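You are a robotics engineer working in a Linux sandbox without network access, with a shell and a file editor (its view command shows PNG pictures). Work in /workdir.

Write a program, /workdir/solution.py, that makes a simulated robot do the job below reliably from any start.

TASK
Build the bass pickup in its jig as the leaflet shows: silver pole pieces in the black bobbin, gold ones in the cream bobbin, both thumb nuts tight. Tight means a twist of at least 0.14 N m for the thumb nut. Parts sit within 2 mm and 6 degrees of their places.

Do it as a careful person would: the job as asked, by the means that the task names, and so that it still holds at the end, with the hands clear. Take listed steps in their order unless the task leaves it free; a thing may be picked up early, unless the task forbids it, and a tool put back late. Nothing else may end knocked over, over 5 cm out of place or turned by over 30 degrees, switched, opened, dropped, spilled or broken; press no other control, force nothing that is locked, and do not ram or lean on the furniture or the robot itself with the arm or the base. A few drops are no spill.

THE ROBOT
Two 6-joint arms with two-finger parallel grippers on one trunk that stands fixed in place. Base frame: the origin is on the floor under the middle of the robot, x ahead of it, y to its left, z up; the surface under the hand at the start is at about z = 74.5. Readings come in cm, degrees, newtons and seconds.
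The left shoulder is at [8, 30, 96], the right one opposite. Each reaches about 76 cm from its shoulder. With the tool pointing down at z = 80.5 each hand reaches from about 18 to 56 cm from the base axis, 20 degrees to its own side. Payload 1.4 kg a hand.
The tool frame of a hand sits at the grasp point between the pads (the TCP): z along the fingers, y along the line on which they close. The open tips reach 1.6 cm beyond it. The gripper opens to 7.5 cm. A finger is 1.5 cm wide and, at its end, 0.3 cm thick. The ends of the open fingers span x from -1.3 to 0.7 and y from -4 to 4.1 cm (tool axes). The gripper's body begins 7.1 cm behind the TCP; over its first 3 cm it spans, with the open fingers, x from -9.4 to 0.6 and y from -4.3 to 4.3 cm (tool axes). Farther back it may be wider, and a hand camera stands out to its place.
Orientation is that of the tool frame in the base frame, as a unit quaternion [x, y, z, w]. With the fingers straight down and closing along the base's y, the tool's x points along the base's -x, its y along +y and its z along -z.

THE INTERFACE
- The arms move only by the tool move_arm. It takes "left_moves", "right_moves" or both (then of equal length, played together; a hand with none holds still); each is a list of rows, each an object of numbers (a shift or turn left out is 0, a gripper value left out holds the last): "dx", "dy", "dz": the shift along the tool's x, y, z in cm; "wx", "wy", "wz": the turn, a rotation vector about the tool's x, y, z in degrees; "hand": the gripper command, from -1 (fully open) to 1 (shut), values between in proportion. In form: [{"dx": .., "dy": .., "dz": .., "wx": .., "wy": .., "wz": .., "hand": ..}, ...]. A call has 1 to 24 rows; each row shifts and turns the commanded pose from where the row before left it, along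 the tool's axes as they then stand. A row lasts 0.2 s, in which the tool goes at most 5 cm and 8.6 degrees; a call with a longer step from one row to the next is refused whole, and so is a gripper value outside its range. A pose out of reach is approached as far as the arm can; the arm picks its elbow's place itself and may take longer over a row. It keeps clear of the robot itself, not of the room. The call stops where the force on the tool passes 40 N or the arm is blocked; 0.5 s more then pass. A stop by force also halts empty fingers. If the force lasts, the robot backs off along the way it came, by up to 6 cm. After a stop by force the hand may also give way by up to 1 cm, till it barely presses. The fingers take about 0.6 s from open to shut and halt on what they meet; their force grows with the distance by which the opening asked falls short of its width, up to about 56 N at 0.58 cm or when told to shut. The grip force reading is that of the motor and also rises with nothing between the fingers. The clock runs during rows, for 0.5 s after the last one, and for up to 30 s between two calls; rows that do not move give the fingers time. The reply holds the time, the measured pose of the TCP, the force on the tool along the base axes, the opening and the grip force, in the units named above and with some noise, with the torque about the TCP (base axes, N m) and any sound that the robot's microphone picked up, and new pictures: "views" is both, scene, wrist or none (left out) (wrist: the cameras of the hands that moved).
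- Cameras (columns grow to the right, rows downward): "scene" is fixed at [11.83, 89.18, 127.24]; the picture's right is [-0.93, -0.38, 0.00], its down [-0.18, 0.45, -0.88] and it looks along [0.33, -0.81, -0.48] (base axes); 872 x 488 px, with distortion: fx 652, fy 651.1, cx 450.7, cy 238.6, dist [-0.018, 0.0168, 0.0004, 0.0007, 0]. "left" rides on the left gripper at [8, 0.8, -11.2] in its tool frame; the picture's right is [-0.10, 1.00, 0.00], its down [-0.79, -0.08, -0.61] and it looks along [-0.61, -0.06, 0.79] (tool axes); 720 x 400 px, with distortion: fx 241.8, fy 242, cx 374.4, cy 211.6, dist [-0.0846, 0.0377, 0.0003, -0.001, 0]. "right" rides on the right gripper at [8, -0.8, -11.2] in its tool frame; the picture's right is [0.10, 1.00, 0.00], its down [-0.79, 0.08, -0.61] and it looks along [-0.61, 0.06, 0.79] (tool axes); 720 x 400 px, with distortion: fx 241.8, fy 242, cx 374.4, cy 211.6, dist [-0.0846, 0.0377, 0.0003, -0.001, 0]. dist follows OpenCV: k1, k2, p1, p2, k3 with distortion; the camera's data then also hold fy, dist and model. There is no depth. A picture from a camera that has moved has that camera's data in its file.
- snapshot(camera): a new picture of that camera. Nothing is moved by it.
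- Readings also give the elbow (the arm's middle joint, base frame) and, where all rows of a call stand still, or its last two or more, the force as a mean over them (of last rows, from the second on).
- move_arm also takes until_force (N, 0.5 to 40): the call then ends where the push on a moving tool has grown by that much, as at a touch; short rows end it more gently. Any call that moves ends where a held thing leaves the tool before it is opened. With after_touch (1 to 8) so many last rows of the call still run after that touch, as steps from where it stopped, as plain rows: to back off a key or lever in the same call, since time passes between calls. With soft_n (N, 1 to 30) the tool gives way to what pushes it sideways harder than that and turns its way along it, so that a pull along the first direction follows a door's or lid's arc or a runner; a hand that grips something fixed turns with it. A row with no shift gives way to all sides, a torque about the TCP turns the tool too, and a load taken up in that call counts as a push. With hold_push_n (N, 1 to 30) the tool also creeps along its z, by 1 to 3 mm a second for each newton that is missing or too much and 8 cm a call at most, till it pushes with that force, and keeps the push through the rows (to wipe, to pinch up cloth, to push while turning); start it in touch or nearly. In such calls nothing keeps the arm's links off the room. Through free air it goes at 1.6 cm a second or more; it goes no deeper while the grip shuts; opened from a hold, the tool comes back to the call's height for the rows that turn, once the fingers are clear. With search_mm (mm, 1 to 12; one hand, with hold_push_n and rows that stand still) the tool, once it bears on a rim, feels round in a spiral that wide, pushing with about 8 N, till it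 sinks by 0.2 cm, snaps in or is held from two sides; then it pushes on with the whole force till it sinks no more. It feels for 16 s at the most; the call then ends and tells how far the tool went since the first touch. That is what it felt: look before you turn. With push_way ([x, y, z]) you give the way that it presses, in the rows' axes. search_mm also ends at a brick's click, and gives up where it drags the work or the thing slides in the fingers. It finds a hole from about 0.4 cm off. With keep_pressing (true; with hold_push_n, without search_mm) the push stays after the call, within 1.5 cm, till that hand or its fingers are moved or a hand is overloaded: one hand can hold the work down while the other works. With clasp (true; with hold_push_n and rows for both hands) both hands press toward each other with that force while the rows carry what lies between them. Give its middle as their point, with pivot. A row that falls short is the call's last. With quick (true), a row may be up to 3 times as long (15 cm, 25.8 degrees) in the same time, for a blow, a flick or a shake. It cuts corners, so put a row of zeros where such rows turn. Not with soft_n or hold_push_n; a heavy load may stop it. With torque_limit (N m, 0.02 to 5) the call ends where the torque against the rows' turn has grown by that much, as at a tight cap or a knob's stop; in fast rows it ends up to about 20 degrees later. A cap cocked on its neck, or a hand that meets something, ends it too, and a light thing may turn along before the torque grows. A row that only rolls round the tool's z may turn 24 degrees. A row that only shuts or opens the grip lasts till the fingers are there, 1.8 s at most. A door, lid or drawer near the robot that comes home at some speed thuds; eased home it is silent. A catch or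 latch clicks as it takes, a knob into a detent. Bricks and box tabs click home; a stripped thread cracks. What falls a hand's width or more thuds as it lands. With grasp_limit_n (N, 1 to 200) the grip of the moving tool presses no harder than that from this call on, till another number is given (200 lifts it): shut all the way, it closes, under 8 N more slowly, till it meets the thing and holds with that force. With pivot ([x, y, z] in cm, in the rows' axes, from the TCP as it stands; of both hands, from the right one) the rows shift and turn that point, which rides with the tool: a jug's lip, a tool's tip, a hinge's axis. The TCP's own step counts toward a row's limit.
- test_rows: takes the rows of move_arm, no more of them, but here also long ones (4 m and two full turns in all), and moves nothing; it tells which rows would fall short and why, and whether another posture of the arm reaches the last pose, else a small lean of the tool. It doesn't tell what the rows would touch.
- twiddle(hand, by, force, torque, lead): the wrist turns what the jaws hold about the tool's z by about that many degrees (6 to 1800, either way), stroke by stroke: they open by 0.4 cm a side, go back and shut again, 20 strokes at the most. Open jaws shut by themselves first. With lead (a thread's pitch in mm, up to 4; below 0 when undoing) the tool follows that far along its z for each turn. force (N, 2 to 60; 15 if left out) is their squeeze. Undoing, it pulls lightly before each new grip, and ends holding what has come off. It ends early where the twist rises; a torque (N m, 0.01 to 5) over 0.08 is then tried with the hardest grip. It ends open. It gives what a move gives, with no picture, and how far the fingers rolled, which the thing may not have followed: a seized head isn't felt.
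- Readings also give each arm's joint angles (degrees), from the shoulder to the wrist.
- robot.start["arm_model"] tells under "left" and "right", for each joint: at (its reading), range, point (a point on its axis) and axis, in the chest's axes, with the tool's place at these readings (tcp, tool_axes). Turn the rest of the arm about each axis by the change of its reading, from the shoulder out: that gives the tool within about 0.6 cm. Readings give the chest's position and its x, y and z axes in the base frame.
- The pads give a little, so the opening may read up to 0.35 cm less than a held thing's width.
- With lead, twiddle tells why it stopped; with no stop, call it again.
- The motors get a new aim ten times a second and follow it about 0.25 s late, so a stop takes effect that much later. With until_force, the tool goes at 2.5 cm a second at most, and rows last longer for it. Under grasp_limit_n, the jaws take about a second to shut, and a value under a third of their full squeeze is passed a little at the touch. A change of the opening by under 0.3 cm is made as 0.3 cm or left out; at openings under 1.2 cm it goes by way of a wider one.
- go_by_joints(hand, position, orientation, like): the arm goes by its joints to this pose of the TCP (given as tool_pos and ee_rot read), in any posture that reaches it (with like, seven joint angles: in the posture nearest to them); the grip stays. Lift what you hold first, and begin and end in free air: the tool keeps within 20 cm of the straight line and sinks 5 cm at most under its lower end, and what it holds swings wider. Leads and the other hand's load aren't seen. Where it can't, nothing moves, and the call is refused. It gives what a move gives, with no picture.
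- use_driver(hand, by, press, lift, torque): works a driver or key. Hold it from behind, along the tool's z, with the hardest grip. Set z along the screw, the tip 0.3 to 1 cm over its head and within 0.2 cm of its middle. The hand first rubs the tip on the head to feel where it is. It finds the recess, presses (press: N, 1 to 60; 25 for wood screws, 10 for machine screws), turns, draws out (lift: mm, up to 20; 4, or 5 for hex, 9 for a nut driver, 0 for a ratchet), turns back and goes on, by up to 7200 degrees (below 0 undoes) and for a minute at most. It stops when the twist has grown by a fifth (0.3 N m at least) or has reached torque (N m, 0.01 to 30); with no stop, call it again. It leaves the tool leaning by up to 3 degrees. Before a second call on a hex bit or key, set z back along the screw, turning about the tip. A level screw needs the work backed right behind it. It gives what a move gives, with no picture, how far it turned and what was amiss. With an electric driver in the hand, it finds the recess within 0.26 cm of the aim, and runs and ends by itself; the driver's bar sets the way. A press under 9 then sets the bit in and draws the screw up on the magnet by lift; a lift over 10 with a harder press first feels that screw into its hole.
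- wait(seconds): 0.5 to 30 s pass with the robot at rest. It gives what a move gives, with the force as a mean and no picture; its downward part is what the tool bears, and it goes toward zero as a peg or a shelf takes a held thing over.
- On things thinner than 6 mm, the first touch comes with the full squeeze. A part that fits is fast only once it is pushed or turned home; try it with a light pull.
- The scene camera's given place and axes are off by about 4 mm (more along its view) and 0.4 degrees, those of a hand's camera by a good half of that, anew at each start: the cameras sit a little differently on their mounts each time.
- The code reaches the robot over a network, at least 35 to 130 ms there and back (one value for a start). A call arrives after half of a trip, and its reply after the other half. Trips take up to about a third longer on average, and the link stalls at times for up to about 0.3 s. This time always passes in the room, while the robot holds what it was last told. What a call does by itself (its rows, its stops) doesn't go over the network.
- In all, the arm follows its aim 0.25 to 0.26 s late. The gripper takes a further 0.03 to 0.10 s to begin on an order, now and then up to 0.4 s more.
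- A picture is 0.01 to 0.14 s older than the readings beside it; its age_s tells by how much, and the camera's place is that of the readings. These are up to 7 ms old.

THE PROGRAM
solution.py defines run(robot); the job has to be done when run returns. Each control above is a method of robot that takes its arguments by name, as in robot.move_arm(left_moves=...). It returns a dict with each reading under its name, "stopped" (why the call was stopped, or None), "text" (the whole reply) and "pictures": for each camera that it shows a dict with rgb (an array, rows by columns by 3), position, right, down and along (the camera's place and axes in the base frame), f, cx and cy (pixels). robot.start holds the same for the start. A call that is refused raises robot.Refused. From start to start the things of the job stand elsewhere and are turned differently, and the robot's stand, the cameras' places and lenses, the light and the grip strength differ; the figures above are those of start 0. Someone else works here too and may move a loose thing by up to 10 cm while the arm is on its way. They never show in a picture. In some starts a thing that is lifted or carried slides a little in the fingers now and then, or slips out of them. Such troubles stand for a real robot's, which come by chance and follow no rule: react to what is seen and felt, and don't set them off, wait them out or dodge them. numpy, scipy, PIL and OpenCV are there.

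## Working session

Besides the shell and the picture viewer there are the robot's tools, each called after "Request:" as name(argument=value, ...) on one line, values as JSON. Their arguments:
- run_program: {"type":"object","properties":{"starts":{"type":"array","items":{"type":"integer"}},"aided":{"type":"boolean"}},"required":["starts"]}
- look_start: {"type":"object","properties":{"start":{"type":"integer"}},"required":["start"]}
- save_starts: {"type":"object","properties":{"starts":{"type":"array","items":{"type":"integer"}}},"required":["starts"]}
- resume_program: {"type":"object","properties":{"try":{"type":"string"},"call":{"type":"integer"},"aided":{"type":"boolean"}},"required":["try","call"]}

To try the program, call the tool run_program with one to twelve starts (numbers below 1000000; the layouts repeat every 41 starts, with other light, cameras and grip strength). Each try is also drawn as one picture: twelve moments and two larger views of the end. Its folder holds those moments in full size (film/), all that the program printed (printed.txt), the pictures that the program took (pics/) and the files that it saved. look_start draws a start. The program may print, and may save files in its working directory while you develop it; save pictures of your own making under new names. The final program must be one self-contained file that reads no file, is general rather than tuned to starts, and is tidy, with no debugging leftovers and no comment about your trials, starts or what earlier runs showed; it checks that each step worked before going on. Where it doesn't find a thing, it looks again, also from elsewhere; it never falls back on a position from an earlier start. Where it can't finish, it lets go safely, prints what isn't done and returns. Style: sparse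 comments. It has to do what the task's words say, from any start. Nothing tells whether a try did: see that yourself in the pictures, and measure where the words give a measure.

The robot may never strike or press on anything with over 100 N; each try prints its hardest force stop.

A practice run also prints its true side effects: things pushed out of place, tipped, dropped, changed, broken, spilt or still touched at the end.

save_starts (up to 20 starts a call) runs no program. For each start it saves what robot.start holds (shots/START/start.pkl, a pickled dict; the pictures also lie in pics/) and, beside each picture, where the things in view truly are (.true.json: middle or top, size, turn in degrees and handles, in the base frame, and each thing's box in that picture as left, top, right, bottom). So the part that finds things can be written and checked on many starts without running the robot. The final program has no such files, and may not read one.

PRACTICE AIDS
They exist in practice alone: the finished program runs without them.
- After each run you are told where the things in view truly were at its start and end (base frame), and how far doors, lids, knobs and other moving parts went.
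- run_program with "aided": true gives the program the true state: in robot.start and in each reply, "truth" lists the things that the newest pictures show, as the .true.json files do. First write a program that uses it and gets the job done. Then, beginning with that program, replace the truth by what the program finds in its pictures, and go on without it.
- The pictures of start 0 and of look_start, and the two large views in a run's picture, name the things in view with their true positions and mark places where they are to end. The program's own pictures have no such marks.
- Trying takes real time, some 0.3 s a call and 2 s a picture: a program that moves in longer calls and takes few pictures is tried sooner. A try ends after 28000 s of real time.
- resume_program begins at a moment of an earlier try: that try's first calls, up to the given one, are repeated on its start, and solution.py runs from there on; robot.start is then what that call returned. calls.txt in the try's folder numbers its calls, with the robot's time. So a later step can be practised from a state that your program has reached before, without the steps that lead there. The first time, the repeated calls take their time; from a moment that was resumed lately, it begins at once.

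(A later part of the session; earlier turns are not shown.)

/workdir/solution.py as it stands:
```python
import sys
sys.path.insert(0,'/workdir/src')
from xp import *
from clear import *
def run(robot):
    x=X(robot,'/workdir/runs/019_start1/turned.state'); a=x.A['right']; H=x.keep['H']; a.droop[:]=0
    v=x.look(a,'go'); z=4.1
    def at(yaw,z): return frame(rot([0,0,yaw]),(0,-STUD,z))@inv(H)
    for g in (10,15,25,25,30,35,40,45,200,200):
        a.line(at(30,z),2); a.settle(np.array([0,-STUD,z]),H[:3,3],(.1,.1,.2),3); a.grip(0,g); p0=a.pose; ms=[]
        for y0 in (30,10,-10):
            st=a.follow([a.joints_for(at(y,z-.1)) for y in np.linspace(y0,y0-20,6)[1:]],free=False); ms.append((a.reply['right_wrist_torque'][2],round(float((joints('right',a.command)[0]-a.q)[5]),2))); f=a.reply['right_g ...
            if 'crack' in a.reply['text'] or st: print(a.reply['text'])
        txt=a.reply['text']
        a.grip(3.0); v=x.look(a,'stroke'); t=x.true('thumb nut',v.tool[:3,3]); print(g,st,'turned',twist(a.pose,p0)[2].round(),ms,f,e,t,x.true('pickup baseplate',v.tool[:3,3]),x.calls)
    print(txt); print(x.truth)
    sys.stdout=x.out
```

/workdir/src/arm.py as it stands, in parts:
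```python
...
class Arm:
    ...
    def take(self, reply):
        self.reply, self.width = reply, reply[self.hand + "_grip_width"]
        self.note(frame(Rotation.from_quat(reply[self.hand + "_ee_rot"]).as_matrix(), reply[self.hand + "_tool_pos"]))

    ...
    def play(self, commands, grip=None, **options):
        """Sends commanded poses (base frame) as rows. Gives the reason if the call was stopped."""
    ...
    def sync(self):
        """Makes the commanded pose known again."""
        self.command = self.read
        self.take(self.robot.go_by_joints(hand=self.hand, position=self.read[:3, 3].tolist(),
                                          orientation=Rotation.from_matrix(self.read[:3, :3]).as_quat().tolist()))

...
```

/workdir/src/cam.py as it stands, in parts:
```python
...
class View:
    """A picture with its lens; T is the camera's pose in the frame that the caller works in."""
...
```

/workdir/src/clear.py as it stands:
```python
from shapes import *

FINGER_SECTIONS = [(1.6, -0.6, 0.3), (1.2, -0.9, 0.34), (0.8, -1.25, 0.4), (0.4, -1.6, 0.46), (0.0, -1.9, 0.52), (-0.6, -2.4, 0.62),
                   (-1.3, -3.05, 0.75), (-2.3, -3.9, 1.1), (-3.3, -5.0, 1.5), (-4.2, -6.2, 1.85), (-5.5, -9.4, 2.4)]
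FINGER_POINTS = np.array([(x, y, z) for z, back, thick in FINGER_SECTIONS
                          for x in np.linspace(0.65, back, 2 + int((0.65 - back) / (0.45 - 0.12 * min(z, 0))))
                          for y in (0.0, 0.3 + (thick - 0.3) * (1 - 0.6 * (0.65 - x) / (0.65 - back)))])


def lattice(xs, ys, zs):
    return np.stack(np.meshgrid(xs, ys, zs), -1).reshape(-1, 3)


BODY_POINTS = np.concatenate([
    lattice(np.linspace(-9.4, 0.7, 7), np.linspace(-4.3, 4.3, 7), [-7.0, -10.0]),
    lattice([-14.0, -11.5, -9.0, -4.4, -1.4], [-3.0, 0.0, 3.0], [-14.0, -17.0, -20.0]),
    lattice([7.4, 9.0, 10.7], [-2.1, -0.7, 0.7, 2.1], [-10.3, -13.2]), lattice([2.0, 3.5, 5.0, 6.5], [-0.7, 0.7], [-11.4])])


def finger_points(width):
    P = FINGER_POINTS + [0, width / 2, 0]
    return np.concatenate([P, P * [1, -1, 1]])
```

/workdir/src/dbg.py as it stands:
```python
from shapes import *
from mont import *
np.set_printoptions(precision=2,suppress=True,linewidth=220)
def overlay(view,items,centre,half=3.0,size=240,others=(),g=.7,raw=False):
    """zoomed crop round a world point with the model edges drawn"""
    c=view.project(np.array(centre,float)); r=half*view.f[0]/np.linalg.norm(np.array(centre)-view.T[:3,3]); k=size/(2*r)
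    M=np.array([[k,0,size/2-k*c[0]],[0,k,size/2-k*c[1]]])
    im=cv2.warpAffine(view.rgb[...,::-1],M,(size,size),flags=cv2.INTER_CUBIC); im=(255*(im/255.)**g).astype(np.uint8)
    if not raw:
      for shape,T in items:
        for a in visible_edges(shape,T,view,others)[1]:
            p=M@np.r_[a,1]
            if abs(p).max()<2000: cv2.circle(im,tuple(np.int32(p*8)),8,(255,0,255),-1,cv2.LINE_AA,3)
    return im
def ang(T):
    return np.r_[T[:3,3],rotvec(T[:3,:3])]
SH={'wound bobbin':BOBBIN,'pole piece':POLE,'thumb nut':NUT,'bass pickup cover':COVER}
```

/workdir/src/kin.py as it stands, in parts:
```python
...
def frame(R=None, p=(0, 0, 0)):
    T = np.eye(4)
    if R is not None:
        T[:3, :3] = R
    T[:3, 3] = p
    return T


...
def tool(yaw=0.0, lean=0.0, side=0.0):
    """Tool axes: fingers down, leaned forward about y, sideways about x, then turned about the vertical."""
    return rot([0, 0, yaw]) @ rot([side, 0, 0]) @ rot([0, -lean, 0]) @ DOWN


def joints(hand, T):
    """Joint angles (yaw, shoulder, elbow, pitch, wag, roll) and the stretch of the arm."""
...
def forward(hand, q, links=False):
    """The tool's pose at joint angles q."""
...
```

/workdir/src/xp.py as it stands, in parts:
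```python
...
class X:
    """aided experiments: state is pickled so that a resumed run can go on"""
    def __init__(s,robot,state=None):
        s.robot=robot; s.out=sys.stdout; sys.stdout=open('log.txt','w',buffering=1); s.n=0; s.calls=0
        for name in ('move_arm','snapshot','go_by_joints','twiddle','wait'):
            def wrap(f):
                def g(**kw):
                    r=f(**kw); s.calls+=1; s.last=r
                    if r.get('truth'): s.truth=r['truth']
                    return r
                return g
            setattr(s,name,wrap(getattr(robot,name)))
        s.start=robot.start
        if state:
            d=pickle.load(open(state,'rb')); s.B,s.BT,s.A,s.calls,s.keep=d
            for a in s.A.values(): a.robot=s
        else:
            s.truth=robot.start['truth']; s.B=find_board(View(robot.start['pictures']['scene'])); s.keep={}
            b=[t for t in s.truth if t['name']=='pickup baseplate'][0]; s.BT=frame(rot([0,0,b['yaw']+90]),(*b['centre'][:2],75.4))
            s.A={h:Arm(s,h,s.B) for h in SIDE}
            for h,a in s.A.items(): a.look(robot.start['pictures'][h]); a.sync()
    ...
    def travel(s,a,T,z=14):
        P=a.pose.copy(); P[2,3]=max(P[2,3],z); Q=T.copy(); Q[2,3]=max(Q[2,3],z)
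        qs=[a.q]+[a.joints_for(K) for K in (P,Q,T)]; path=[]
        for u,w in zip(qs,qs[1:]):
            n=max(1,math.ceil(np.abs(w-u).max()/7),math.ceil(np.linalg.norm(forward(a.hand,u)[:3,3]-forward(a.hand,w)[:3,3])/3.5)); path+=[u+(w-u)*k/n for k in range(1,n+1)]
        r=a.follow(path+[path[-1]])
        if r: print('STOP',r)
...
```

```bash
cd /workdir; grep -v '^  v' runs/020_start1/log.txt | sed 's/np.float64//g; s/array//g' | cut -c1-1500
```

```text
10 None turned -59.0 [(0.1, -1.12), (0.16, -1.08), (0.14, -1.12)] 7.2 [-0.07 -6.16  3.62] (([-0.07, -6.01,  4.1 ]), (-180.0), 0) (([0.07, 0.07, 2.8 ]), (-180.0), 0) 436
15 None turned -59.0 [(0.18, -1.34), (0.18, -1.7), (0.17, -1.37)] 11.6 [-0.04 -6.13  3.61] (([-0.07, -6.01,  4.1 ]), (-180.0), 0) (([-0. , -0. ,  2.8]), (-180.0), 0) 446
25 None turned -59.0 [(0.24, -2.14), (0.33, -1.91), (0.26, -1.65)] 21.9 [-0.28 -6.22  3.76] (([-0.  , -6.08,  4.1 ]), (-180.0), 0) (([-0. , -0. ,  2.8]), (-180.0), 0) 456
25 None turned -59.0 [(0.24, -2.05), (0.23, -1.68), (0.21, -1.47)] 22.0 [-0.18 -6.16  3.82] (([-0.  , -6.08,  4.1 ]), (-180.0), 0) (([-0. , -0. ,  2.8]), (-180.0), 0) 466
30 None turned -59.0 [(0.33, -2.06), (0.25, -2.04), (0.22, -1.52)] 26.7 [-0.29 -6.18  3.81] (([-0.  , -6.08,  4.1 ]), (-180.0), 0) (([-0. , -0. ,  2.8]), (-180.0), 0) 476
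35 None turned -59.0 [(0.31, -2.29), (0.32, -1.9), (0.27, -1.91)] 29.0 [ 0.14 -6.1   3.81] (([-0.  , -6.08,  4.1 ]), (-180.0), 0) (([-0. , -0. ,  2.8]), (-180.0), 0) 486
40 None turned -59.0 [(0.4, -3.09), (0.31, -2.13), (0.33, -2.16)] 37.9 [ 0.08 -6.14  3.67] (([-0.  , -6.08,  4.1 ]), (-180.0), 0) (([-0. , -0. ,  2.8]), (-180.0), 0) 496
45 None turned -59.0 [(0.49, -2.97), (0.5, -2.77), (0.4, -2.4)] 49.7 [ 0.1  -6.14  3.89] (([-0.07, -6.01,  4.1 ]), (-180.0), 0) (([-0. , -0. ,  2.8]), (-180.0), 0) 506
200 None turned -59.0 [(0.42, -3.37), (0.47, -2.59), (0.35, -2.44)] 50.0 [ 0.14 -6.11  3.85] (([-0.07, -6.01,  4.1 ]), (-180.0), 0) (([-0. , -0. ,  2.8]), (-180.0), 0) 516
200 None turned -59.0 [(0.42, -3.0), (0.46, -2.8), (0.34, -2.66)] 49.8 [ 0.32 -6.07  3.89] (([-0.07, -6.01,  4.1 ]), (-180.0), 0) (([-0. , -0. ,  2.8]), (-180.0), 0) 526
time_s: 891.3
left_tool_pos: [27.1, 1.97, 98.91]
left_ee_rot: [0.002, 1.0, -0.007, -0.002]
left_ft_force: [-0.1, -0.5, -0.6]
left_wrist_torque: [0.01, -0.01, 0.03]
left_grip_width: 7.49
left_grip_force: 0.0
left_joint angles: [47.4, 23.7, 0.0, 73.8, 82.1, 89.3, 47.2]
left_elbow: [14.49, 20.68, 120.21]
right_tool_pos: [45.05, -39.7, 80.97]
right_ee_rot: [0.317, 0.948, 0.015, -0.005]
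right_ft_force: [9.6, -2.5, 0.1]
right_wrist_torque: [-0.06, 0.1, 0.34]
right_grip_width: 2.05
right_grip_force: 49.8
right_joint angles: [-16.8, 46.3, 0.0, 79.1, 55.0, 88.2, 20.1]
right_elbow: [26.2, -36.1, 114.21]
right joints allow a turn about the tool's z of: [90.0, -140.0]
chest position: [-0.01, 0.02, 96.01]
chest axes: [[1.0, 0.0, 0.0], [0.0, 1.0, 0.0], [0.0, 0.0, 1.0]]
[{'name': 'wound bobbin', 'centre': [59.9, -2.1, 75.6], 'size': [8.8, 2.2, 1.3], 'yaw': 50.0, 'tilt': 90, 'foot_top_z': [74.5, 76.7]}, {'name': 'pole piece', 'centre': [59.0, -28.5, 76.5], 'size': [1.0, 1.0, 2.2], 'yaw': -74.0, 'tilt': 0, 'foot_top_z': [75.4, 77.6]}, {'name': 'pole piece', 'centre': [32.2, -31.1, 75.0], 'size': [1.0, 1.0, 2.2], 'yaw': -140.0, 'tilt': 90, 'foot_top_z': [74.3, 75.6]}, {'name': 'pole piece', 'centre': [69.9, -6.4, 75.6], 'size': [1.0, 1.0, 2.2], 'yaw': 68.0, 'tilt': 0, 'foot_top_z': [74.5, 76.7]}, {'name': 'pole piece', 'centre': [59.5, -11.2, 76.5], 'size': [1.0, 1.0, 2.2], 'yaw': -99.0, 'tilt': 0, 'foot_top_z': [75.4, 77.6]}, {'name': 'wound bobbin', 'centre': [57.5, -39.9, 76.0], 'size': [8.8, 2.2, 1.3], 'yaw': 93.0, 'tilt': 0, 'foot_top_z': [75.4, 76.7]}, {'name': 'pole piece', 'centre': [36.5, -33.3, 76.5], 'size': [1.0, 1.0, 2.2], 'yaw': -150.0, 'tilt': 0, 'foot_top_z': [75.4, 77.6]}, {'name': 'pole piece', 'centre': [18.1, -32.4, 75.6], 'size': [1.0, 1.0, 2.2], 'yaw': 107.0, 'tilt': 0, 'foot_top_z': [74.5, 76.7]}, {'name': 'pole piece', 'centre': [24.9, -31.0, 75.6], 'size': [1.0, 1.0, 2.2], 'yaw': 69.0, 'tilt': 0, 'foot_top_z': [74.5, 76.7]}, {'name': 'pole piece', 'centre': [47.4, -25.6, 76.5], 'size': [1.0, 1.0, 2.2], 'yaw': -22.0, 'tilt': 0, 'foot_top_z': [75.4, 77.6]}, {'name': 'bass pickup cover', 'centre': [46.4, -55.6, 76.4], 'size': [13.8, 5.4, 2.0],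 'yaw': 27.0, 'tilt': 0, 'foot_top_z': [75.4, 77.4]}, {'name': 'thumb nut', 'cent
```

```bash
cd /workdir; cat runs/008_start0/solution.py | head -50; head -70 runs/008_start0/log.txt | cut -c1-170; python -c "import mujoco" 2>&1 | tail -1
```

```text
import sys
sys.path.insert(0,'/workdir/src')
from dev import *
def run(robot):
    log=open('log.txt','w'); out=sys.stdout; sys.stdout=log
    a=Arm(robot,'left'); rec=[]
    for T in (frame(tool(0,0),(44,22,84)),frame(tool(-20,30),(58,8,85))):
        a.go(T); q0=joints('left',T)[0]; sg=np.array([1,1,-1,1,1,1])
        x=0
        for s in [.2]*9+[-.2]*18+[.2]*12:
            x+=s; a.play([forward('left',q0+sg*x)]); q=joints('left',a.pose)[0]
            print('%5.2f'%x,sg*(q-q0),a.force,a.torque)
        for amp in (2.0,1.5):
          for dq in ([1,0,0,0,0,0],[0,1,1,-1,1,1],[0,-1,1,1,0,0]):
            q1=q0+np.array(dq)*.7
            b=np.array([.3,1,.8,.6,.55,.55])*sg
            a.play([forward('left',q1+b*k) for k in np.linspace(amp,.5,10)*np.array([1,-1]*5)]+[forward('left',q1)]); a.show('dither')
    a.go(frame(tool(0,0),(35,25,80))); a.show('pre')
    r=a.play(a.rows(frame(tool(0,0),(35,25,72)),.5),until_force=4); print(r['text']); a.show('touch')
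    for k in range(3): a.take(robot.move_arm(left_moves=[{}])); a.show('zero')
    a.go(frame(tool(0,0),(35,25,80))); a.show('up')
    a.go(frame(tool(0,0),(35,25,77)),.5); a.show('down')
    for z in (76.5,76,75.5,75,74.5,74,73,72): a.go(frame(tool(0,0),(35,25,z))); a.show(f'z{z}')
    a.go(frame(tool(0,0),(35,25,82))); a.show('up')
    r=robot.test_rows(left_moves=[{'dx':-40}]); print(r)
    T=frame(tool(0,0),(40,22,86))
    r=robot.go_by_joints(hand='left',position=list(T[:3,3]),orientation=list(Rotation.from_matrix(T[:3,:3]).as_quat())); a.cmd=T; a.take(r); a.show('byj'); print(r['text'][:200])
    a.go(frame(tool(0,0),(40,22,88))); a.show('up')
    for h in (0.5,.6,.65,.7,.74,.8,.9,1,.7,.6,-1): a.play([a.cmd],hand=h); a.show(f'hand {h}')
    sys.stdout=out
 0.20 [ 0.36 -0.5  -0.24  0.2  -0.34 -0.36] [-0.3 -0.1 -0.6] [-0.02  0.01 -0.04]
 0.40 [ 0.58 -0.38 -0.03  0.33 -0.11 -0.01] [-1.1 -0.2  0.1] [ 0.01  0.01 -0.05]
 0.60 [ 0.56 -0.27  0.04  0.35  0.23  0.47] [-3.7  0.7  0.5] [-0.07  0.02 -0.05]
 0.80 [0.63 0.39 0.77 0.92 0.37 0.4 ] [-6.7  1.3  0.6] [-0.05 -0.06 -0.04]
 1.00 [0.75 0.22 0.54 0.66 0.52 0.63] [-3.7  0.   0.2] [-0.02  0.01 -0.01]
 1.20 [1.06 0.53 0.91 1.06 0.57 0.89] [-8.   0.7 -0.3] [-0.07 -0.05 -0.01]
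 1.40 [1.42 0.7  1.06 1.04 0.57 0.88] [-5.1  0.   0. ] [-0.08 -0.02 -0.02]
 1.60 [1.52 0.84 1.18 1.14 1.13 1.35] [-5.5  0.9  0.6] [ 0.   -0.03  0.03]
 1.80 [1.58 0.88 1.24 1.44 1.43 1.29] [-3.   0.5  0.3] [-0.03 -0.05 -0.01]
 1.60 [1.57 0.88 1.22 1.4  1.32 1.42] [-5.  -0.3  0.2] [-0.01 -0.02 -0.03]
 1.40 [1.56 0.95 1.35 1.2  1.13 1.32] [ 5.1 -1.4  0. ] [0.07 0.05 0.  ]
 1.20 [1.41 1.06 1.4  1.28 1.22 1.47] [-0.1  0.   0.5] [0.   0.02 0.04]
 1.00 [1.21 0.95 1.17 1.04 1.24 1.31] [ 1.9 -0.9  0.6] [0.   0.03 0.03]
 0.80 [1.12 0.97 0.95 0.88 1.11 0.83] [0.6 0.3 0.9] [0.05 0.05 0.01]
 0.60 [0.85 0.93 0.84 0.82 1.11 0.87] [ 0.7 -0.5  0. ] [0.06 0.01 0.1 ]
 0.40 [0.69 0.88 0.77 0.73 0.77 0.8 ] [ 3.2 -0.1 -0.1] [0.01 0.   0.05]
 0.20 [0.47 0.88 0.69 0.73 0.53 0.45] [ 7.2 -1.2 -1.8] [-0.01  0.04 -0.01]
 0.00 [0.39 0.91 0.31 0.39 0.28 0.41] [ 3.  -0.3 -0.5] [0.01 0.06 0.02]
-0.20 [0.06 0.9  0.3  0.38 0.28 0.17] [ 3.7 -0.6 -0.6] [0.04 0.03 0.02]
-0.40 [-0.09  0.52 -0.34 -0.37  0.14 -0.14] [ 5.5 -1.7 -0.3] [0.07 0.04 0.02]
-0.60 [-0.25  0.54 -0.3  -0.32 -0.33 -0.32] [ 4.7 -0.7 -0.6] [0.05 0.02 0.03]
-0.80 [-0.65  0.2  -0.58 -0.49 -0.29 -0.38] [ 5.3 -0.6 -0.5] [0.03 0.05 0.06]
-1.00 [-0.8  -0.08 -0.8  -0.7  -0.47 -0.58] [ 1.6 -0.1 -1.1] [0.05 0.01 0.06]
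-1.20 [-0.97 -0.16 -0.94 -0.78 -0.58 -0.86] [ 0.8 -0.2 -0.9] [ 0.05 -0.07  0.01]
-1.40 [-1.11 -0.18 -0.9  -0.8  -1.03 -1.18] [ 4.3 -1.2 -1.1] [0.04 0.03 0.06]
-1.60 [-1.31 -0.62 -1.36 -1.31 -1.18 -1.44] [ 6.1 -1.4 -1.3] [0.02 0.04 0.04]
-1.80 [-1.58 -0.52 -1.36 -1.3  -1.2  -1.4 ] [ 0.7  0.4 -1.3] [ 0.05 -0.03 -0.02]
-1.60 [-1.47 -0.46 -1.28 -1.28 -1.2  -1.5 ] [ 3.8 -1.2 -1. ] [0.06 0.03 0.01]
-1.40 [-1.42 -0.59 -1.49 -1.33 -1.08 -1.33] [-0.9  0.  -1.3] [ 0.01 -0.06 -0.05]
-1.20 [-1.3  -0.51 -1.39 -1.31 -1.08 -1.45] [-4.6  0.9 -1.1] [ 0.01 -0.05  0.  ]
-1.00 [-1.1  -0.51 -1.32 -1.27 -1.2  -1.41] [-0.6 -0.4  0. ] [ 0.02 -0.03  0.02]
-0.80 [-0.97 -0.44 -1.27 -1.13 -0.99 -1.09] [-1.8 -0.2 -0.7] [-0.04 -0.02 -0.04]
-0.60 [-0.67 -0.51 -1.34 -1.27 -1.08 -1.04] [-2.4  0.7 -1.8] [-0.05 -0.02 -0.05]
-0.40 [-0.69 -0.45 -1.24 -1.05 -0.77 -0.57] [-2.2  0.7 -1.6] [-0.05  0.   -0.03]
-0.20 [-0.42 -0.43 -1.09 -1.01 -0.63 -0.5 ] [-2.4  0.  -1.2] [-0.03 -0.03 -0.02]
-0.00 [-0.14 -0.45 -0.85 -0.75 -0.63 -0.31] [ 0.2 -0.3 -0.4] [-0.02 -0.04  0.  ]
 0.20 [ 0.09 -0.45 -0.52 -0.36 -0.3  -0.09] [-4.   0.1 -0.4] [-0.05 -0.03 -0.01]
 0.40 [ 0.25 -0.41 -0.54 -0.42 -0.3  -0.02] [-7.2  0.9 -0.1] [-0.07 -0.02  0.03]
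 0.60 [ 0.31 -0.39 -0.15  0.06  0.27  0.37] [ 0.4  0.6 -0.6] [-0.09  0.06 -0.05]
dither 36.2 p [43.99 22.55 83.8 ] err [-0.1   0.09 -0.2 ] dq [ 0.07  0.24  0.13 -0.01  0.05 -0.08] F [-1.5  1.2 -0.8] M [0.02 0.02 0.05] w 7.49 0.1
dither 39.0 p [43.73 22.18 83.14] err [-0.06 -0.01 -0.11] dq [-0.04 -0.02  0.3  -0.27 -0.02 -0.09] F [-1.4  0.5  0.7] M [ 0.02  0.02 -0.03] w 7.49 0.1
dither 41.9 p [43.34 22.25 84.13] err [-0.13  0.15 -0.13] dq [ 0.13  0.23  0.01  0.24  0.13 -0.01] F [-4.3  1.6 -0.2] M [-0.01 -0.07  0.04] w 7.49 0.0
dither 44.6 p [43.99 22.48 83.97] err [-0.1   0.02 -0.03] dq [ 0.05 -0.01  0.13  0.08 -0.15 -0.07] F [-1.6  0.4 -1.5] M [-0.01  0.    0.03] w 7.49 0.1
dither 47.4 p [43.76 22.32 83.16] err [-0.03  0.13 -0.09] dq [ 0.21  0.07  0.13 -0.09 -0.15 -0.33] F [-1.1  0.6 -0.1] M [ 0.02 -0.01  0.03] w 7.49 0.0
dither 50.2 p [43.36 22.23 83.87] err [-0.11  0.13 -0.39] dq [ 0.17  0.57  0.08 -0.07 -0.01  0.06] F [ 0.5 -0.9 -0.3] M [ 0.01 -0.01  0.01] w 7.49 0.0
 0.20 [ 0.37 -0.7   0.    0.88 -0.2   0.25] [-3.5  1.5  0.1] [-0.02  0.09 -0.04]
 0.40 [ 0.48 -0.49 -0.    0.82 -0.14  0.27] [-5.6  3.  -0.5] [0.   0.01 0.  ]
 0.60 [ 0.6  -0.31  0.12  0.66  0.02  0.45] [-10.5   3.   -1. ] [ 0.    0.   -0.04]
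 0.80 [ 0.77 -0.29  0.29  0.81 -0.03  0.42] [-0.5  1.   1.2] [0.02 0.01 0.  ]
 1.00 [0.88 0.08 0.6  0.98 0.55 0.65] [-4.5  2.   0. ] [-0.02  0.   -0.05]
 1.20 [1.12 0.17 0.53 0.84 0.52 0.78] [-3.9  1.7  0.5] [-0.01  0.01  0.  ]
 1.40 [1.26 0.34 0.65 1.03 1.14 1.2 ] [-10.9   5.   -1.2] [-0.08 -0.11 -0.11]
 1.60 [1.49 0.79 1.3  1.5  1.26 1.2 ] [-6.   2.  -0.3] [-0.03 -0.01 -0.08]
 1.80 [1.8  0.81 1.3  1.5  1.23 1.39] [-5.   2.5 -0.5] [-0.02 -0.04 -0.03]
 1.60 [1.7  0.91 1.46 1.64 1.14 1.51] [-8.4  2.4 -0.2] [-0.01 -0.05 -0.06]
 1.40 [1.57 0.79 1.25 1.43 1.06 1.43] [-2.2  0.4 -0.1] [-0.06  0.01 -0.03]
 1.20 [1.48 0.78 1.24 1.44 1.18 1.35] [-1.6  0.9  0.2] [-0.03 -0.03  0.01]
 1.00 [1.27 0.72 1.1  1.13 1.17 1.32] [ 1.4 -0.4  0.2] [0.02 0.02 0.  ]
 0.80 [1.21 0.78 0.9  0.93 0.95 0.96] [-2.6  1.3 -0.3] [ 0.   -0.02  0.05]
 0.60 [1.   0.78 0.87 0.76 0.8  0.96] [ 2.4 -1.2  0.4] [0.03 0.03 0.  ]
 0.40 [0.72 0.67 0.7  0.64 0.63 0.92] [ 6.9 -2.2  0.2] [0.02 0.07 0.07]
 0.20 [0.61 0.57 0.41 0.44 0.52 0.83] [ 2.4 -0.6  0.7] [0.01 0.   0.03]
 0.00 [ 0.48  0.74  0.17  0.28 -0.05  0.15] [-1.4  0.1 -1. ] [-0.01 -0.03  0.07]
-0.20 [0.23 0.61 0.02 0.02 0.07 0.12] [ 5.4 -1.5  0.5] [ 0.05 -0.01  0.06]
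-0.40 [ 0.02  0.47 -0.45 -0.35 -0.11  0.14] [ 5.3 -1.6 -1.4] [0.02 0.01 0.05]
-0.60 [-0.18  0.41 -0.79 -0.55 -0.32 -0.33] [-5.9  2.4 -0.4] [ 0.04 -0.12  0.07]
-0.80 [-0.48  0.35 -0.81 -0.51 -0.29 -0.52] [ 4.  -0.9 -0.9] [ 0.   -0.01  0.06]
-1.00 [-0.69  0.19 -1.06 -0.79 -0.61 -0.71] [-5.5  2.3 -1.6] [ 0.03 -0.07  0.12]
-1.20 [-0.9   0.04 -1.21 -1.17 -0.74 -0.84] [ 5.1 -2.2 -0.4] [0.01 0.01 0.02]
-1.40 [-1.08 -0.36 -1.69 -1.57 -1.08 -1.2 ] [-4.   2.1 -1.9] [ 0.03 -0.12  0.03]
```

```bash
cd /workdir; cat runs/012_start0/solution.py | head -50; head -60 runs/012_start0/log.txt | cut -c1-190
```

```text
import sys
sys.path.insert(0,'/workdir/src')
from dev import *
def run(robot):
    out=sys.stdout; sys.stdout=open('log.txt','w')
    L=Arm(robot,'left'); rng=np.random.default_rng(0); D={}
    T0=frame(tool(0,15),(49,12,84)); L.go(T0); q0=joints('left',T0)[0]
    s=np.sign(joints('left',frame(None,(0,0,-1))@T0)[0]-q0); s[s==0]=1; print(q0,s)
    F=lambda q:forward('left',q)
    lag=np.array([.25,1,.7,.5,.45,.45])
    d=2*lag+.7
    for name,n in (('same2',2),('slow10',10)):
        E=[]
        for k in range(6):
            q=q0
            L.play([F(q-s*d/2)]+[F(q-s*d)]*4+[F(q-s*d*(1-(i+1)/n)) for i in range(n)]+[F(q)]*2)
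            E.append(np.r_[joints('left',L.pose)[0]-q,(L.pose-L.cmd)[:3,3]*10])
        E=np.array(E); print(name,'mean',E.mean(0),'std',E.std(0)); print(E)
    for sg in (1,-1):
      q=q0.copy(); L.play([F(q-sg*s*1.5)]+[F(q-sg*s*3)]*3+[F(q-sg*s*1.5),F(q)]); a=joints('left',L.pose)[0]; print(a-q)
      for k in range(20):
        q=q+sg*s*.06; L.play([F(q)]); b=joints('left',L.pose)[0]; print(k,(b-a)*s*sg,(q-b)*s*sg); a=b
    sys.stdout=out
[-22.74  44.26  74.49  47.37   5.74  22.04] [ 1.  1.  1. -1.  1.  1.]
same2 mean [-0.2  -1.04 -0.38  0.28 -0.44 -0.32  1.57 -3.58  9.75] std [0.07 0.12 0.08 0.13 0.13 0.1  0.57 0.51 0.81]
[[-0.25 -0.92 -0.49  0.14 -0.5  -0.44  2.2  -4.4   9.4 ]
 [-0.25 -1.05 -0.34  0.23 -0.53 -0.32  1.3  -4.2   9.7 ]
 [-0.2  -0.95 -0.36  0.25 -0.3  -0.16  1.6  -3.3   9.  ]
 [-0.26 -1.04 -0.27  0.28 -0.22 -0.46  1.1  -3.1   9.3 ]
 [-0.07 -1.27 -0.35  0.21 -0.56 -0.27  2.4  -3.2  11.5 ]
 [-0.17 -0.98 -0.47  0.56 -0.52 -0.27  0.8  -3.3   9.6 ]]
slow10 mean [-0.   -0.96 -0.5   0.52 -0.67 -0.42  1.4  -2.42  9.58] std [0.06 0.18 0.29 0.23 0.22 0.07 0.51 0.58 0.84]
[[-0.07 -0.8  -0.39  0.33 -0.44 -0.38  1.4  -2.3   7.9 ]
 [ 0.08 -1.01 -0.57  0.56 -0.54 -0.52  2.1  -1.5  10.3 ]
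 [-0.04 -1.31  0.06  0.16 -0.73 -0.5   0.6  -2.5   9.9 ]
 [-0.05 -0.91 -0.49  0.61 -0.59 -0.38  0.9  -2.4   9.2 ]
 [-0.   -0.79 -0.88  0.87 -0.6  -0.42  1.7  -2.3   9.9 ]
 [ 0.06 -0.92 -0.72  0.63 -1.13 -0.31  1.7  -3.5  10.3 ]]
[-0.19 -1.03 -0.53  0.68 -0.5  -0.14]
0 [ 0.14  0.37 -0.01  0.01 -0.06 -0.11] [0.11 0.73 0.61 0.74 0.61 0.32]
1 [ 0.04 -0.02  0.   -0.01  0.    0.07] [0.13 0.8  0.66 0.81 0.67 0.3 ]
2 [ 0.01 -0.01  0.11  0.1  -0.   -0.01] [0.18 0.87 0.61 0.77 0.73 0.37]
3 [ 0.12  0.02 -0.06 -0.07  0.37  0.18] [0.11 0.91 0.73 0.9  0.42 0.25]
4 [ 0.08 -0.01  0.07  0.1  -0.11  0.05] [0.1  0.98 0.72 0.85 0.59 0.26]
5 [ 0.   -0.01 -0.01 -0.02  0.    0.  ] [0.16 1.05 0.8  0.93 0.65 0.32]
6 [ 0.16  0.36  0.11  0.11 -0.02  0.21] [0.06 0.75 0.75 0.88 0.73 0.17]
7 [ 0.06  0.04 -0.01  0.04 -0.    0.05] [0.06 0.76 0.81 0.9  0.79 0.18]
8 [ 0.02 -0.    0.07  0.07 -0.01 -0.02] [0.09 0.82 0.8  0.89 0.86 0.26]
9 [ 0.14 -0.01 -0.03 -0.07  0.08 -0.04] [0.01 0.9  0.89 1.03 0.83 0.36]
10 [ 0.04 -0.03  0.11  0.19  0.03 -0.05] [0.03 0.99 0.84 0.9  0.86 0.47]
11 [0.01 0.18 0.25 0.18 0.31 0.32] [0.09 0.87 0.65 0.78 0.61 0.21]
12 [ 0.11  0.12 -0.    0.01 -0.05  0.02] [0.04 0.81 0.71 0.82 0.72 0.25]
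13 [ 0.03 -0.01  0.09  0.08 -0.01 -0.03] [0.07 0.88 0.69 0.8  0.79 0.34]
14 [ 0.02 -0.01  0.06  0.05 -0.01 -0.02] [0.1  0.94 0.69 0.81 0.85 0.43]
15 [ 0.15  0.16  0.11  0.14 -0.03  0.32] [0.02 0.85 0.64 0.73 0.94 0.16]
16 [-0.04  0.06  0.02  0.03  0.12  0.03] [0.12 0.85 0.68 0.76 0.89 0.19]
17 [ 0.23 -0.09  0.13  0.06 -0.03 -0.  ] [-0.05  1.    0.61  0.77  0.97  0.25]
18 [-0.02  0.12 -0.07 -0.02  0.21 -0.12] [0.03 0.94 0.73 0.84 0.83 0.43]
19 [ 0.06 -0.    0.05  0.05  0.    0.06] [0.03 1.01 0.74 0.86 0.89 0.43]
[0.3  1.34 0.09 0.37 0.27 0.46]
0 [ 0.05  0.28 -0.11 -0.15 -0.12  0.21] [ 0.3   1.12  0.26 -0.15  0.44  0.31]
1 [ 0.06 -0.02  0.21  0.18  0.    0.06] [ 0.3   1.21  0.11 -0.28  0.5   0.32]
2 [ 0.11  0.14  0.17 -0.09  0.05 -0.1 ] [ 0.25  1.12  0.   -0.13  0.51  0.47]
3 [-0.01 -0.01  0.03  0.03  0.29  0.21] [ 0.32  1.2   0.03 -0.1   0.28  0.32]
4 [ 0.07 -0.01  0.12  0.12  0.28  0.25] [ 0.32  1.27 -0.03 -0.16  0.07  0.13]
5 [-0.06  0.09 -0.07 -0.03  0.12  0.05] [ 0.44  1.24  0.1  -0.07  0.01  0.14]
6 [ 0.11  0.09  0.23  0.11 -0.12 -0.09] [ 0.38  1.21 -0.07 -0.12  0.18  0.29]
7 [-0.03 -0.08  0.07  0.11  0.06  0.02] [ 0.48  1.35 -0.08 -0.17  0.19  0.34]
8 [0.06 0.04 0.09 0.19 0.16 0.15] [ 0.47  1.37 -0.11 -0.3   0.09  0.25]
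9 [ 0.1   0.09 -0.16 -0.11  0.1   0.01] [ 0.43  1.34  0.11 -0.13  0.05  0.3 ]
10 [0.   0.37 0.21 0.2  0.01 0.36] [ 0.49  1.03 -0.05 -0.27  0.1  -0.  ]
11 [ 0.04 -0.01  0.   -0.01 -0.01 -0.04] [ 0.51  1.1   0.01 -0.2   0.17  0.1 ]
12 [ 0.11  0.01  0.16  0.18 -0.01  0.01] [ 0.47  1.15 -0.09 -0.32  0.24  0.15]
13 [ 0.08  0.05  0.09  0.04 -0.05  0.05] [ 0.45  1.15 -0.12 -0.3   0.35  0.16]
14 [-0.04  0.15 -0.2  -0.09  0.41  0.34] [ 0.55  1.06  0.14 -0.15 -0.   -0.12]
15 [ 0.06  0.06 -0.09 -0.08 -0.18 -0.15] [ 0.55  1.06  0.29 -0.01  0.23  0.09]
16 [ 0.1  -0.23  0.53  0.41  0.03  0.  ] [ 0.5   1.35 -0.18 -0.36  0.26  0.15]
17 [-0.01  0.   -0.03 -0.03  0.    0.01] [ 0.57  1.41 -0.09 -0.27  0.32  0.2 ]
18 [0.16 0.08 0.29 0.23 0.05 0.07] [ 0.47  1.39 -0.33 -0.44  0.33  0.19]
19 [-0.02  0.25 -0.13 -0.12  0.29  0.11] [ 0.55  1.2  -0.13 -0.26  0.1   0.15]
```

```bash
cd /workdir; cat > solution.py <<'E'
import sys
sys.path.insert(0,'/workdir/src')
from xp import *
def run(robot):
    x=X(robot); a=x.A['left']; np.set_printoptions(precision=2)
    x.travel(a,frame(tool(-20,10),(0,2,8))); 
    def rep(tag,q0,p0): print(tag,(a.q-q0),(a.read[:3,3]-p0)*10,'lead',joints('left',a.command)[0]-a.q)
    q0,p0=a.q,a.read[:3,3]
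    for k in range(5): a.take(x.wait(seconds=.5)); rep('wait',q0,p0)
    for k in range(6): a.play([a.command]); rep('zero',q0,p0)
    a.play([a.command]*10); rep('zero10',q0,p0)
    a.sync(); rep('sync',q0,p0)
    for k in range(4): a.play([a.command]); rep('zero',q0,p0)
    for j,st in ((0,.06),(1,.15),(3,.15),(4,.15)):
        a.sync(); q0,p0=a.q,a.read[:3,3]; c=joints('left',a.command)[0]
        for k in range(12):
            c[j]+=st; a.play([forward('left',c)]); rep(f'j{j}',q0,p0)
    for k in range(8):
        T=frame(None,(0.1*(k%2),0.1*(k//2%2),0))@a.read; 
        a.take(x.go_by_joints(hand='left',position=T[:3,3].tolist(),orientation=Rotation.from_matrix(T[:3,:3]).as_quat().tolist())); print('gbj',(a.read-T)[:3,3]*10,a.reply['time_s'])
    sys.stdout=x.out
E
```

```text
(no output)
```

Request:
run_program(starts=[0], aided=true)

```text
start 0: the program ran to its end; ended at 71 s after 80 calls; force stops 0; side effects: none; picture: runs/021_start0/film.png
truly, at the start (base frame, cm): wound bobbin middle [38.6, 30.0, 76.0], turned 79.0 degrees; pole piece middle [47.1, 21.5, 76.5], turned -180.0 degrees; pole piece middle [35.7, -21.8, 75.6], turned 71.0 degrees; pole piece middle [48.8, 47.9, 75.6], turned 6.0 degrees; pole piece middle [37.8, 20.1, 76.5], turned 158.0 degrees; wound bobbin middle [57.3, 14.7, 76.0], turned 99.0 degrees; pole piece middle [28.6, -11.8, 75.6], turned -88.0 degrees; pole piece middle [30.2, 2.8, 75.6], turned -21.0 degrees; pole piece middle [42.8, 3.8, 76.5], turned 109.0 degrees; pole piece middle [29.2, 14.9, 75.6], turned -11.0 degrees; bass pickup cover middle [60.7, -8.7, 76.4], turned -115.0 degrees; thumb nut middle [48.6, -15.4, 76.4], turned -23.0 degrees; thumb nut middle [46.4, -0.1, 76.5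], turned 63.0 degrees; pickup baseplate middle [49.5, 10.0, 78.2], turned -90.0 degrees; pickup kit board middle [49.5, 10.0, 76.1], turned -90.0 degrees; yellow band t-shirt middle [51.2, 60.8, 78.0], its own corners (two of the hem, then the upper outer ends) [[55.4, 63.4, 74.6], [51.5, 59.7, 74.6], [39.9, 63.5, 74.6], [48.2, 64.4, 74.6]], the middle of its top edge [48.1, 62.9, 80.3], 16% lying open
truly, at the end (base frame, cm): wound bobbin middle [38.6, 30.0, 76.0], turned 79.0 degrees; pole piece middle [47.1, 21.5, 76.5], turned -180.0 degrees; pole piece middle [35.7, -21.8, 75.6], turned 71.0 degrees; pole piece middle [48.8, 47.9, 75.6], turned 6.0 degrees; pole piece middle [37.8, 20.1, 76.5], turned 158.0 degrees; wound bobbin middle [57.3, 14.7, 76.0], turned 99.0 degrees; pole piece middle [28.6, -11.8, 75.6], turned -88.0 degrees; pole piece middle [30.2, 2.8, 75.6], turned -21.0 degrees; pole piece middle [42.8, 3.8, 76.5], turned 109.0 degrees; pole piece middle [29.2, 14.9, 75.6], turned -11.0 degrees; bass pickup cover middle [60.7, -8.7, 76.4], turned -115.0 degrees; thumb nut middle [48.6, -15.4, 76.4], turned -23.0 degrees; thumb nut middle [46.4, -0.1, 76.5], turned 63.0 degrees; pickup baseplate middle [49.5, 10.0, 78.2], turned -90.0 degrees; pickup kit board middle [49.5, 10.0, 76.1], turned -90.0 degrees; pickup leaflet middle [78.0, 10.0, 87.8], turned -90.0 degrees
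```

```bash
cd /workdir; cat runs/021_start0/log.txt | sed 's/  */ /g'
```

```text
wait [ 0. -0.01 -0.01 0.02 0. 0. ] [0. 0. 0.1] lead [-0.02 1.35 -0.27 0.01 0.37 0.23]
wait [ 0. -0.01 -0.01 0.02 0. 0. ] [0. 0. 0.1] lead [-0.02 1.35 -0.27 0.01 0.37 0.23]
wait [ 0. -0.01 -0.01 0.02 0. 0. ] [0. 0. 0.1] lead [-0.02 1.35 -0.27 0.01 0.37 0.23]
wait [ 0. -0.01 -0.01 0.02 0. 0. ] [0. 0. 0.1] lead [-0.02 1.35 -0.27 0.01 0.37 0.23]
wait [ 0. -0.01 -0.01 0.02 0. 0. ] [0. 0. 0.1] lead [-0.02 1.35 -0.27 0.01 0.37 0.23]
zero [ 0. -0.01 -0.01 0.02 0. 0. ] [0. 0. 0.1] lead [-0.02 1.35 -0.27 0.01 0.37 0.23]
zero [ 0. -0.01 -0.01 0.02 0. 0. ] [0. 0. 0.1] lead [-0.02 1.35 -0.27 0.01 0.37 0.23]
zero [ 0. -0.01 -0.01 0.02 0. 0. ] [0. 0. 0.1] lead [-0.02 1.35 -0.27 0.01 0.37 0.23]
zero [ 0. -0.01 -0.01 0.02 0. 0. ] [0. 0. 0.1] lead [-0.02 1.35 -0.27 0.01 0.37 0.23]
zero [ 0. -0.01 -0.01 0.02 0. 0. ] [0. 0. 0.1] lead [-0.02 1.35 -0.27 0.01 0.37 0.23]
zero [ 0. -0.01 -0.01 0.02 0. 0. ] [0. 0. 0.1] lead [-0.02 1.35 -0.27 0.01 0.37 0.23]
zero10 [0. 0. 0. 0. 0. 0.] [0. 0. 0.] lead [-0.02 1.34 -0.28 0.03 0.37 0.23]
sync [-0. -0.06 0.14 -0.11 -0.12 -0.12] [-0.2 -0.2 -0.1] lead [ 0. 0.06 -0.14 0.11 0.12 0.12]
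zero [-0. -0.06 0.14 -0.11 -0.12 -0.12] [-0.2 -0.2 -0.1] lead [ 0. 0.06 -0.14 0.11 0.12 0.12]
zero [-0. -0.06 0.14 -0.11 -0.12 -0.12] [-0.2 -0.2 -0.1] lead [ 0. 0.06 -0.14 0.11 0.12 0.12]
zero [-0. -0.06 0.14 -0.11 -0.12 -0.12] [-0.2 -0.2 -0.1] lead [ 0. 0.06 -0.14 0.11 0.12 0.12]
zero [-0. -0.06 0.14 -0.11 -0.12 -0.12] [-0.2 -0.2 -0.1] lead [ 0. 0.06 -0.14 0.11 0.12 0.12]
j0 [0. 0. 0. 0. 0. 0.] [0. 0. 0.] lead [ 0.06 0. 0. -0. -0. -0. ]
j0 [ 0.1 0. -0.01 0.01 -0.01 0.04] [0.3 0.7 0. ] lead [ 0.02 -0. 0.01 -0.01 0.01 -0.04]
j0 [ 0.06 -0.01 0.02 -0. 0. 0.08] [0.1 0.4 0. ] lead [ 0.12 0.01 -0.02 0. -0. -0.08]
j0 [ 0.13 0.01 -0.01 0.01 -0.01 0.01] [0.4 0.9 0. ] lead [ 0.11 -0.01 0.01 -0.01 0.01 -0.01]
j0 [ 0.2 -0.02 0.01 0.01 -0.02 -0.06] [0.6 1.5 0.1] lead [ 0.1 0.02 -0.01 -0.01 0.02 0.06]
j0 [ 0.22 -0.04 0.05 -0.01 -0.02 -0.09] [0.6 1.7 0.1] lead [ 0.14 0.04 -0.05 0.01 0.02 0.09]
j0 [ 0.21 -0.03 0.03 0. -0.02 -0.07] [0.6 1.6 0.1] lead [ 0.21 0.03 -0.03 -0. 0.02 0.07]
j0 [ 0.25 -0.04 0.04 -0. -0.03 -0.11] [0.7 1.9 0.1] lead [ 0.23 0.04 -0.04 0. 0.03 0.11]
j0 [ 0.32 0.19 -0.33 0.27 0.06 0.04] [ 1.2 2.5 -0.1] lead [ 0.22 -0.19 0.33 -0.27 -0.06 -0.04]
j0 [ 0.31 0.06 -0.1 0.07 0.09 0.04] [1.2 2.5 0. ] lead [ 0.29 -0.06 0.1 -0.07 -0.09 -0.04]
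j0 [ 0.42 0.01 -0.04 0.05 0.08 0.05] [1.4 3.3 0.1] lead [ 0.24 -0.01 0.04 -0.05 -0.08 -0.05]
j0 [ 0.42 0.01 -0.04 0.05 0.08 0.05] [1.4 3.3 0.1] lead [ 0.3 -0.01 0.04 -0.05 -0.08 -0.05]
j1 [ 0.01 -0.01 0.03 -0.03 -0. -0.01] [ 0. 0.1 -0.1] lead [ 0.07 0.13 -0.01 0.03 -0. 0.04]
j1 [ 0.01 -0.04 0.24 -0.09 -0.03 -0. ] [-0.7 0.3 -0.7] lead [ 0.07 0.31 -0.22 0.09 0.02 0.04]
j1 [ 0.06 0.13 0.46 -0.15 -0.11 -0.05] [-1.8 1. -3. ] lead [ 0.02 0.29 -0.44 0.15 0.11 0.08]
j1 [ 0.05 0.02 0.63 -0.31 -0.09 -0.04] [-1.7 1. -2.8] lead [ 0.03 0.56 -0.61 0.31 0.08 0.08]
j1 [ 0.05 0.15 0.37 -0.05 0. -0.04] [-1.7 1.2 -2.7] lead [ 0.04 0.58 -0.35 0.05 -0. 0.07]
j1 [ 0.03 0.31 0.15 0.13 -0.02 -0. ] [-1.8 1. -3. ] lead [ 0.05 0.57 -0.13 -0.13 0.02 0.03]
j1 [ 0.05 0.29 0.1 0.16 -0.14 -0.04] [-1.7 0.8 -2.7] lead [ 0.03 0.73 -0.08 -0.16 0.13 0.07]
j1 [ 0.08 0.3 0.11 0.14 -0.14 -0.06] [-1.6 1. -2.8] lead [ 0. 0.87 -0.09 -0.14 0.14 0.09]
j1 [ 0.06 0.29 0.3 -0.14 -0.11 -0.04] [-1.4 0.8 -3.5] lead [ 0.03 1.04 -0.28 0.14 0.11 0.07]
j1 [ 0.05 0.3 0.29 -0.15 -0.11 -0.03] [-1.4 0.7 -3.6] lead [ 0.04 1.17 -0.27 0.15 0.11 0.06]
j1 [ 0.04 1.05 -0.15 0.27 -0.04 0. ] [-2.5 1.3 -7.5] lead [ 0.04 0.57 0.17 -0.27 0.04 0.03]
j1 [ 0.03 1.07 -0.16 0.26 -0.04 0.01] [-2.5 1.2 -7.6] lead [ 0.06 0.7 0.18 -0.26 0.04 0.02]
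j3 [ 0. 0.01 0.01 -0.02 0. 0. ] [ 0. 0. -0.1] lead [ 0.04 0.07 -0.06 0.14 -0. -0.04]
j3 [ 0.02 0.01 -0.03 0.01 -0. -0.02] [0.1 0.1 0. ] lead [ 0.02 0.06 -0.02 0.26 -0. -0.02]
j3 [-0.06 0.22 0.07 0.19 0.01 -0.05] [-1.7 0.3 -1.9] lead [ 0.09 -0.14 -0.12 0.23 -0.01 0.01]
j3 [-0.04 0.24 -0.03 0.26 0. -0.07] [-1.5 0.4 -1.7] lead [ 0.07 -0.17 -0.02 0.31 -0.01 0.03]
j3 [-0.06 0.1 0.15 0.1 0.03 -0.05] [-1.5 0.3 -1.4] lead [ 0.09 -0.03 -0.2 0.62 -0.04 0.02]
j3 [-0.05 0.12 -0.12 0.94 0.01 -0.05] [-3.5 1.2 -0.2] lead [ 0.09 -0.04 0.07 -0.07 -0.02 0.02]
j3 [-0.06 0.12 -0.15 0.97 0.01 -0.04] [-3.5 1.1 -0.1] lead [ 0.1 -0.05 0.1 0.05 -0.02 0.01]
j3 [-0.03 0.11 -0.19 1.03 0.01 -0.07] [-3.4 1.3 0.2] lead [ 0.07 -0.03 0.14 0.14 -0.02 0.03]
j3 [-0.05 0.11 -0.14 0.98 0.01 -0.05] [-3.5 1.2 0. ] lead [ 0.09 -0.03 0.09 0.34 -0.02 0.02]
j3 [-0.03 0.1 -0.17 1.59 -0.01 -0.07] [-5.7 2.3 0.3] lead [ 0.06 -0.03 0.12 -0.12 0. 0.03]
j3 [ 0.02 0.1 -0.16 1.59 -0.01 0.02] [-5.6 2.6 0.3] lead [ 0.02 -0.02 0.11 0.03 0. -0.06]
j3 [ 0.01 0.08 -0.11 1.56 -0.01 0.02] [-5.7 2.6 0.2] lead [ 0.02 -0.01 0.06 0.22 0. -0.06]
j4 [ 0. -0.01 -0.01 0.02 0. 0. ] [0. 0. 0.1] lead [ 0.04 0.01 -0.02 0.01 0.15 0.1 ]
j4 [ 0.09 -0.08 0.11 -0.02 -0. 0.05] [0. 0.7 0.2] lead [-0.05 0.09 -0.14 0.05 0.31 0.05]
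j4 [ 0.02 -0.04 0.08 0.01 0.22 -0.03] [0. 0.9 0. ] lead [ 0.02 0.04 -0.1 0.02 0.23 0.13]
j4 [ 0. -0.12 0.18 -0.09 0.36 -0.02] [0.2 1.1 0.2] lead [ 0.03 0.13 -0.21 0.12 0.24 0.12]
j4 [ 0.06 -0.06 0.12 -0.08 0.36 0.05] [0.5 1.4 0. ] lead [-0.02 0.06 -0.14 0.11 0.39 0.04]
j4 [-0.06 0.02 -0.02 0.05 0.7 0.02] [0.5 1.5 0. ] lead [ 0.09 -0.01 -0.01 -0.02 0.2 0.08]
j4 [-0.04 0.03 -0.04 0.06 0.7 0. ] [0.6 1.6 0. ] lead [ 0.08 -0.03 0.02 -0.03 0.35 0.09]
j4 [-0.04 0.03 -0.04 0.06 0.7 0. ] [0.6 1.6 0. ] lead [ 0.08 -0.03 0.02 -0.03 0.5 0.09]
j4 [-0.08 0.09 -0.14 0.15 0.93 0.03] [0.7 1.9 0. ] lead [ 0.12 -0.08 0.11 -0.12 0.43 0.06]
j4 [-0. 0.06 -0.04 0.06 0.81 -0.04] [ 0.8 2.2 -0.2] lead [ 0.04 -0.05 0.02 -0.03 0.7 0.13]
j4 [-0.1 0.13 -0.18 0.17 1.03 -0.06] [ 0.8 2.1 -0.2] lead [ 0.14 -0.13 0.15 -0.14 0.62 0.16]
j4 [-0.01 0.14 -0.19 0.17 1.03 -0.04] [ 1.1 2.7 -0.2] lead [ 0.05 -0.14 0.16 -0.14 0.77 0.14]
gbj [-0.2 -0.4 0. ] 65.1
gbj [-0.9 0.3 0. ] 65.9
gbj [ 0.1 -1. 0.1] 66.7
gbj [-1. -0.6 -0.1] 67.5
gbj [-0.2 -0.5 0.1] 68.4
gbj [-0.9 0.1 0. ] 69.2
gbj [ 0. -1. 0.1] 70.0
gbj [-1. -0.6 -0.4] 70.8
```

```bash
cd /workdir; cat > solution.py <<'E'
import sys
sys.path.insert(0,'/workdir/src')
from xp import *
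def run(robot):
    x=X(robot); rec=[]; rng=np.random.default_rng(0)
    for h in ('left','right'):
      a=x.A[h]
      def rep(tag,pic=False):
        r=a.reply; g=View(x.snapshot(camera=h)['pictures'][h]).given@inv(a.given_mount) if pic else None
        rec.append((h,tag,a.command.copy(),a.read.copy(),r[h+'_joint angles'],g))
      x.travel(a,frame(tool(-20*SIDE[h],10),(-2,8*SIDE[h],9))); a.sync(); c0=joints(h,a.command)[0]
      for j,st in ((0,.05),(1,.15),(2,.12),(3,.12),(4,.12),(5,.15)):
        c=c0.copy()
        for k in range(36):
            c[j]+=st*(1 if k<12 or k>=30 else -1); a.play([forward(h,c)]); rep(f'j{j}',k%6==0)
      for j in range(6):
        for k in range(8):
            c=c0.copy(); e=np.eye(6)[j]; s=1 if k<4 else -1; amp=(1,3,2,2,2,2)[j]; f=c0+e*.1*(k%4)*s
            a.play([forward(h,c0-s*e*amp)]*3+[forward(h,f-s*e*amp/2),forward(h,f)]); rep(f'b{j}')
      x.travel(a,frame(tool(0,0),(-15,30*SIDE[h],20)))
    pickle.dump(rec,open('rec.pkl','wb')); print({k:v for k,v in x.last.items() if k not in('truth','text','pictures')}); p=x.snapshot(camera='left'); print({k:v for k,v in p['pictures']['left'].items() if k!='rgb'},list(p))
    sys.stdout=x.out
E
```

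```text
(no output)
```

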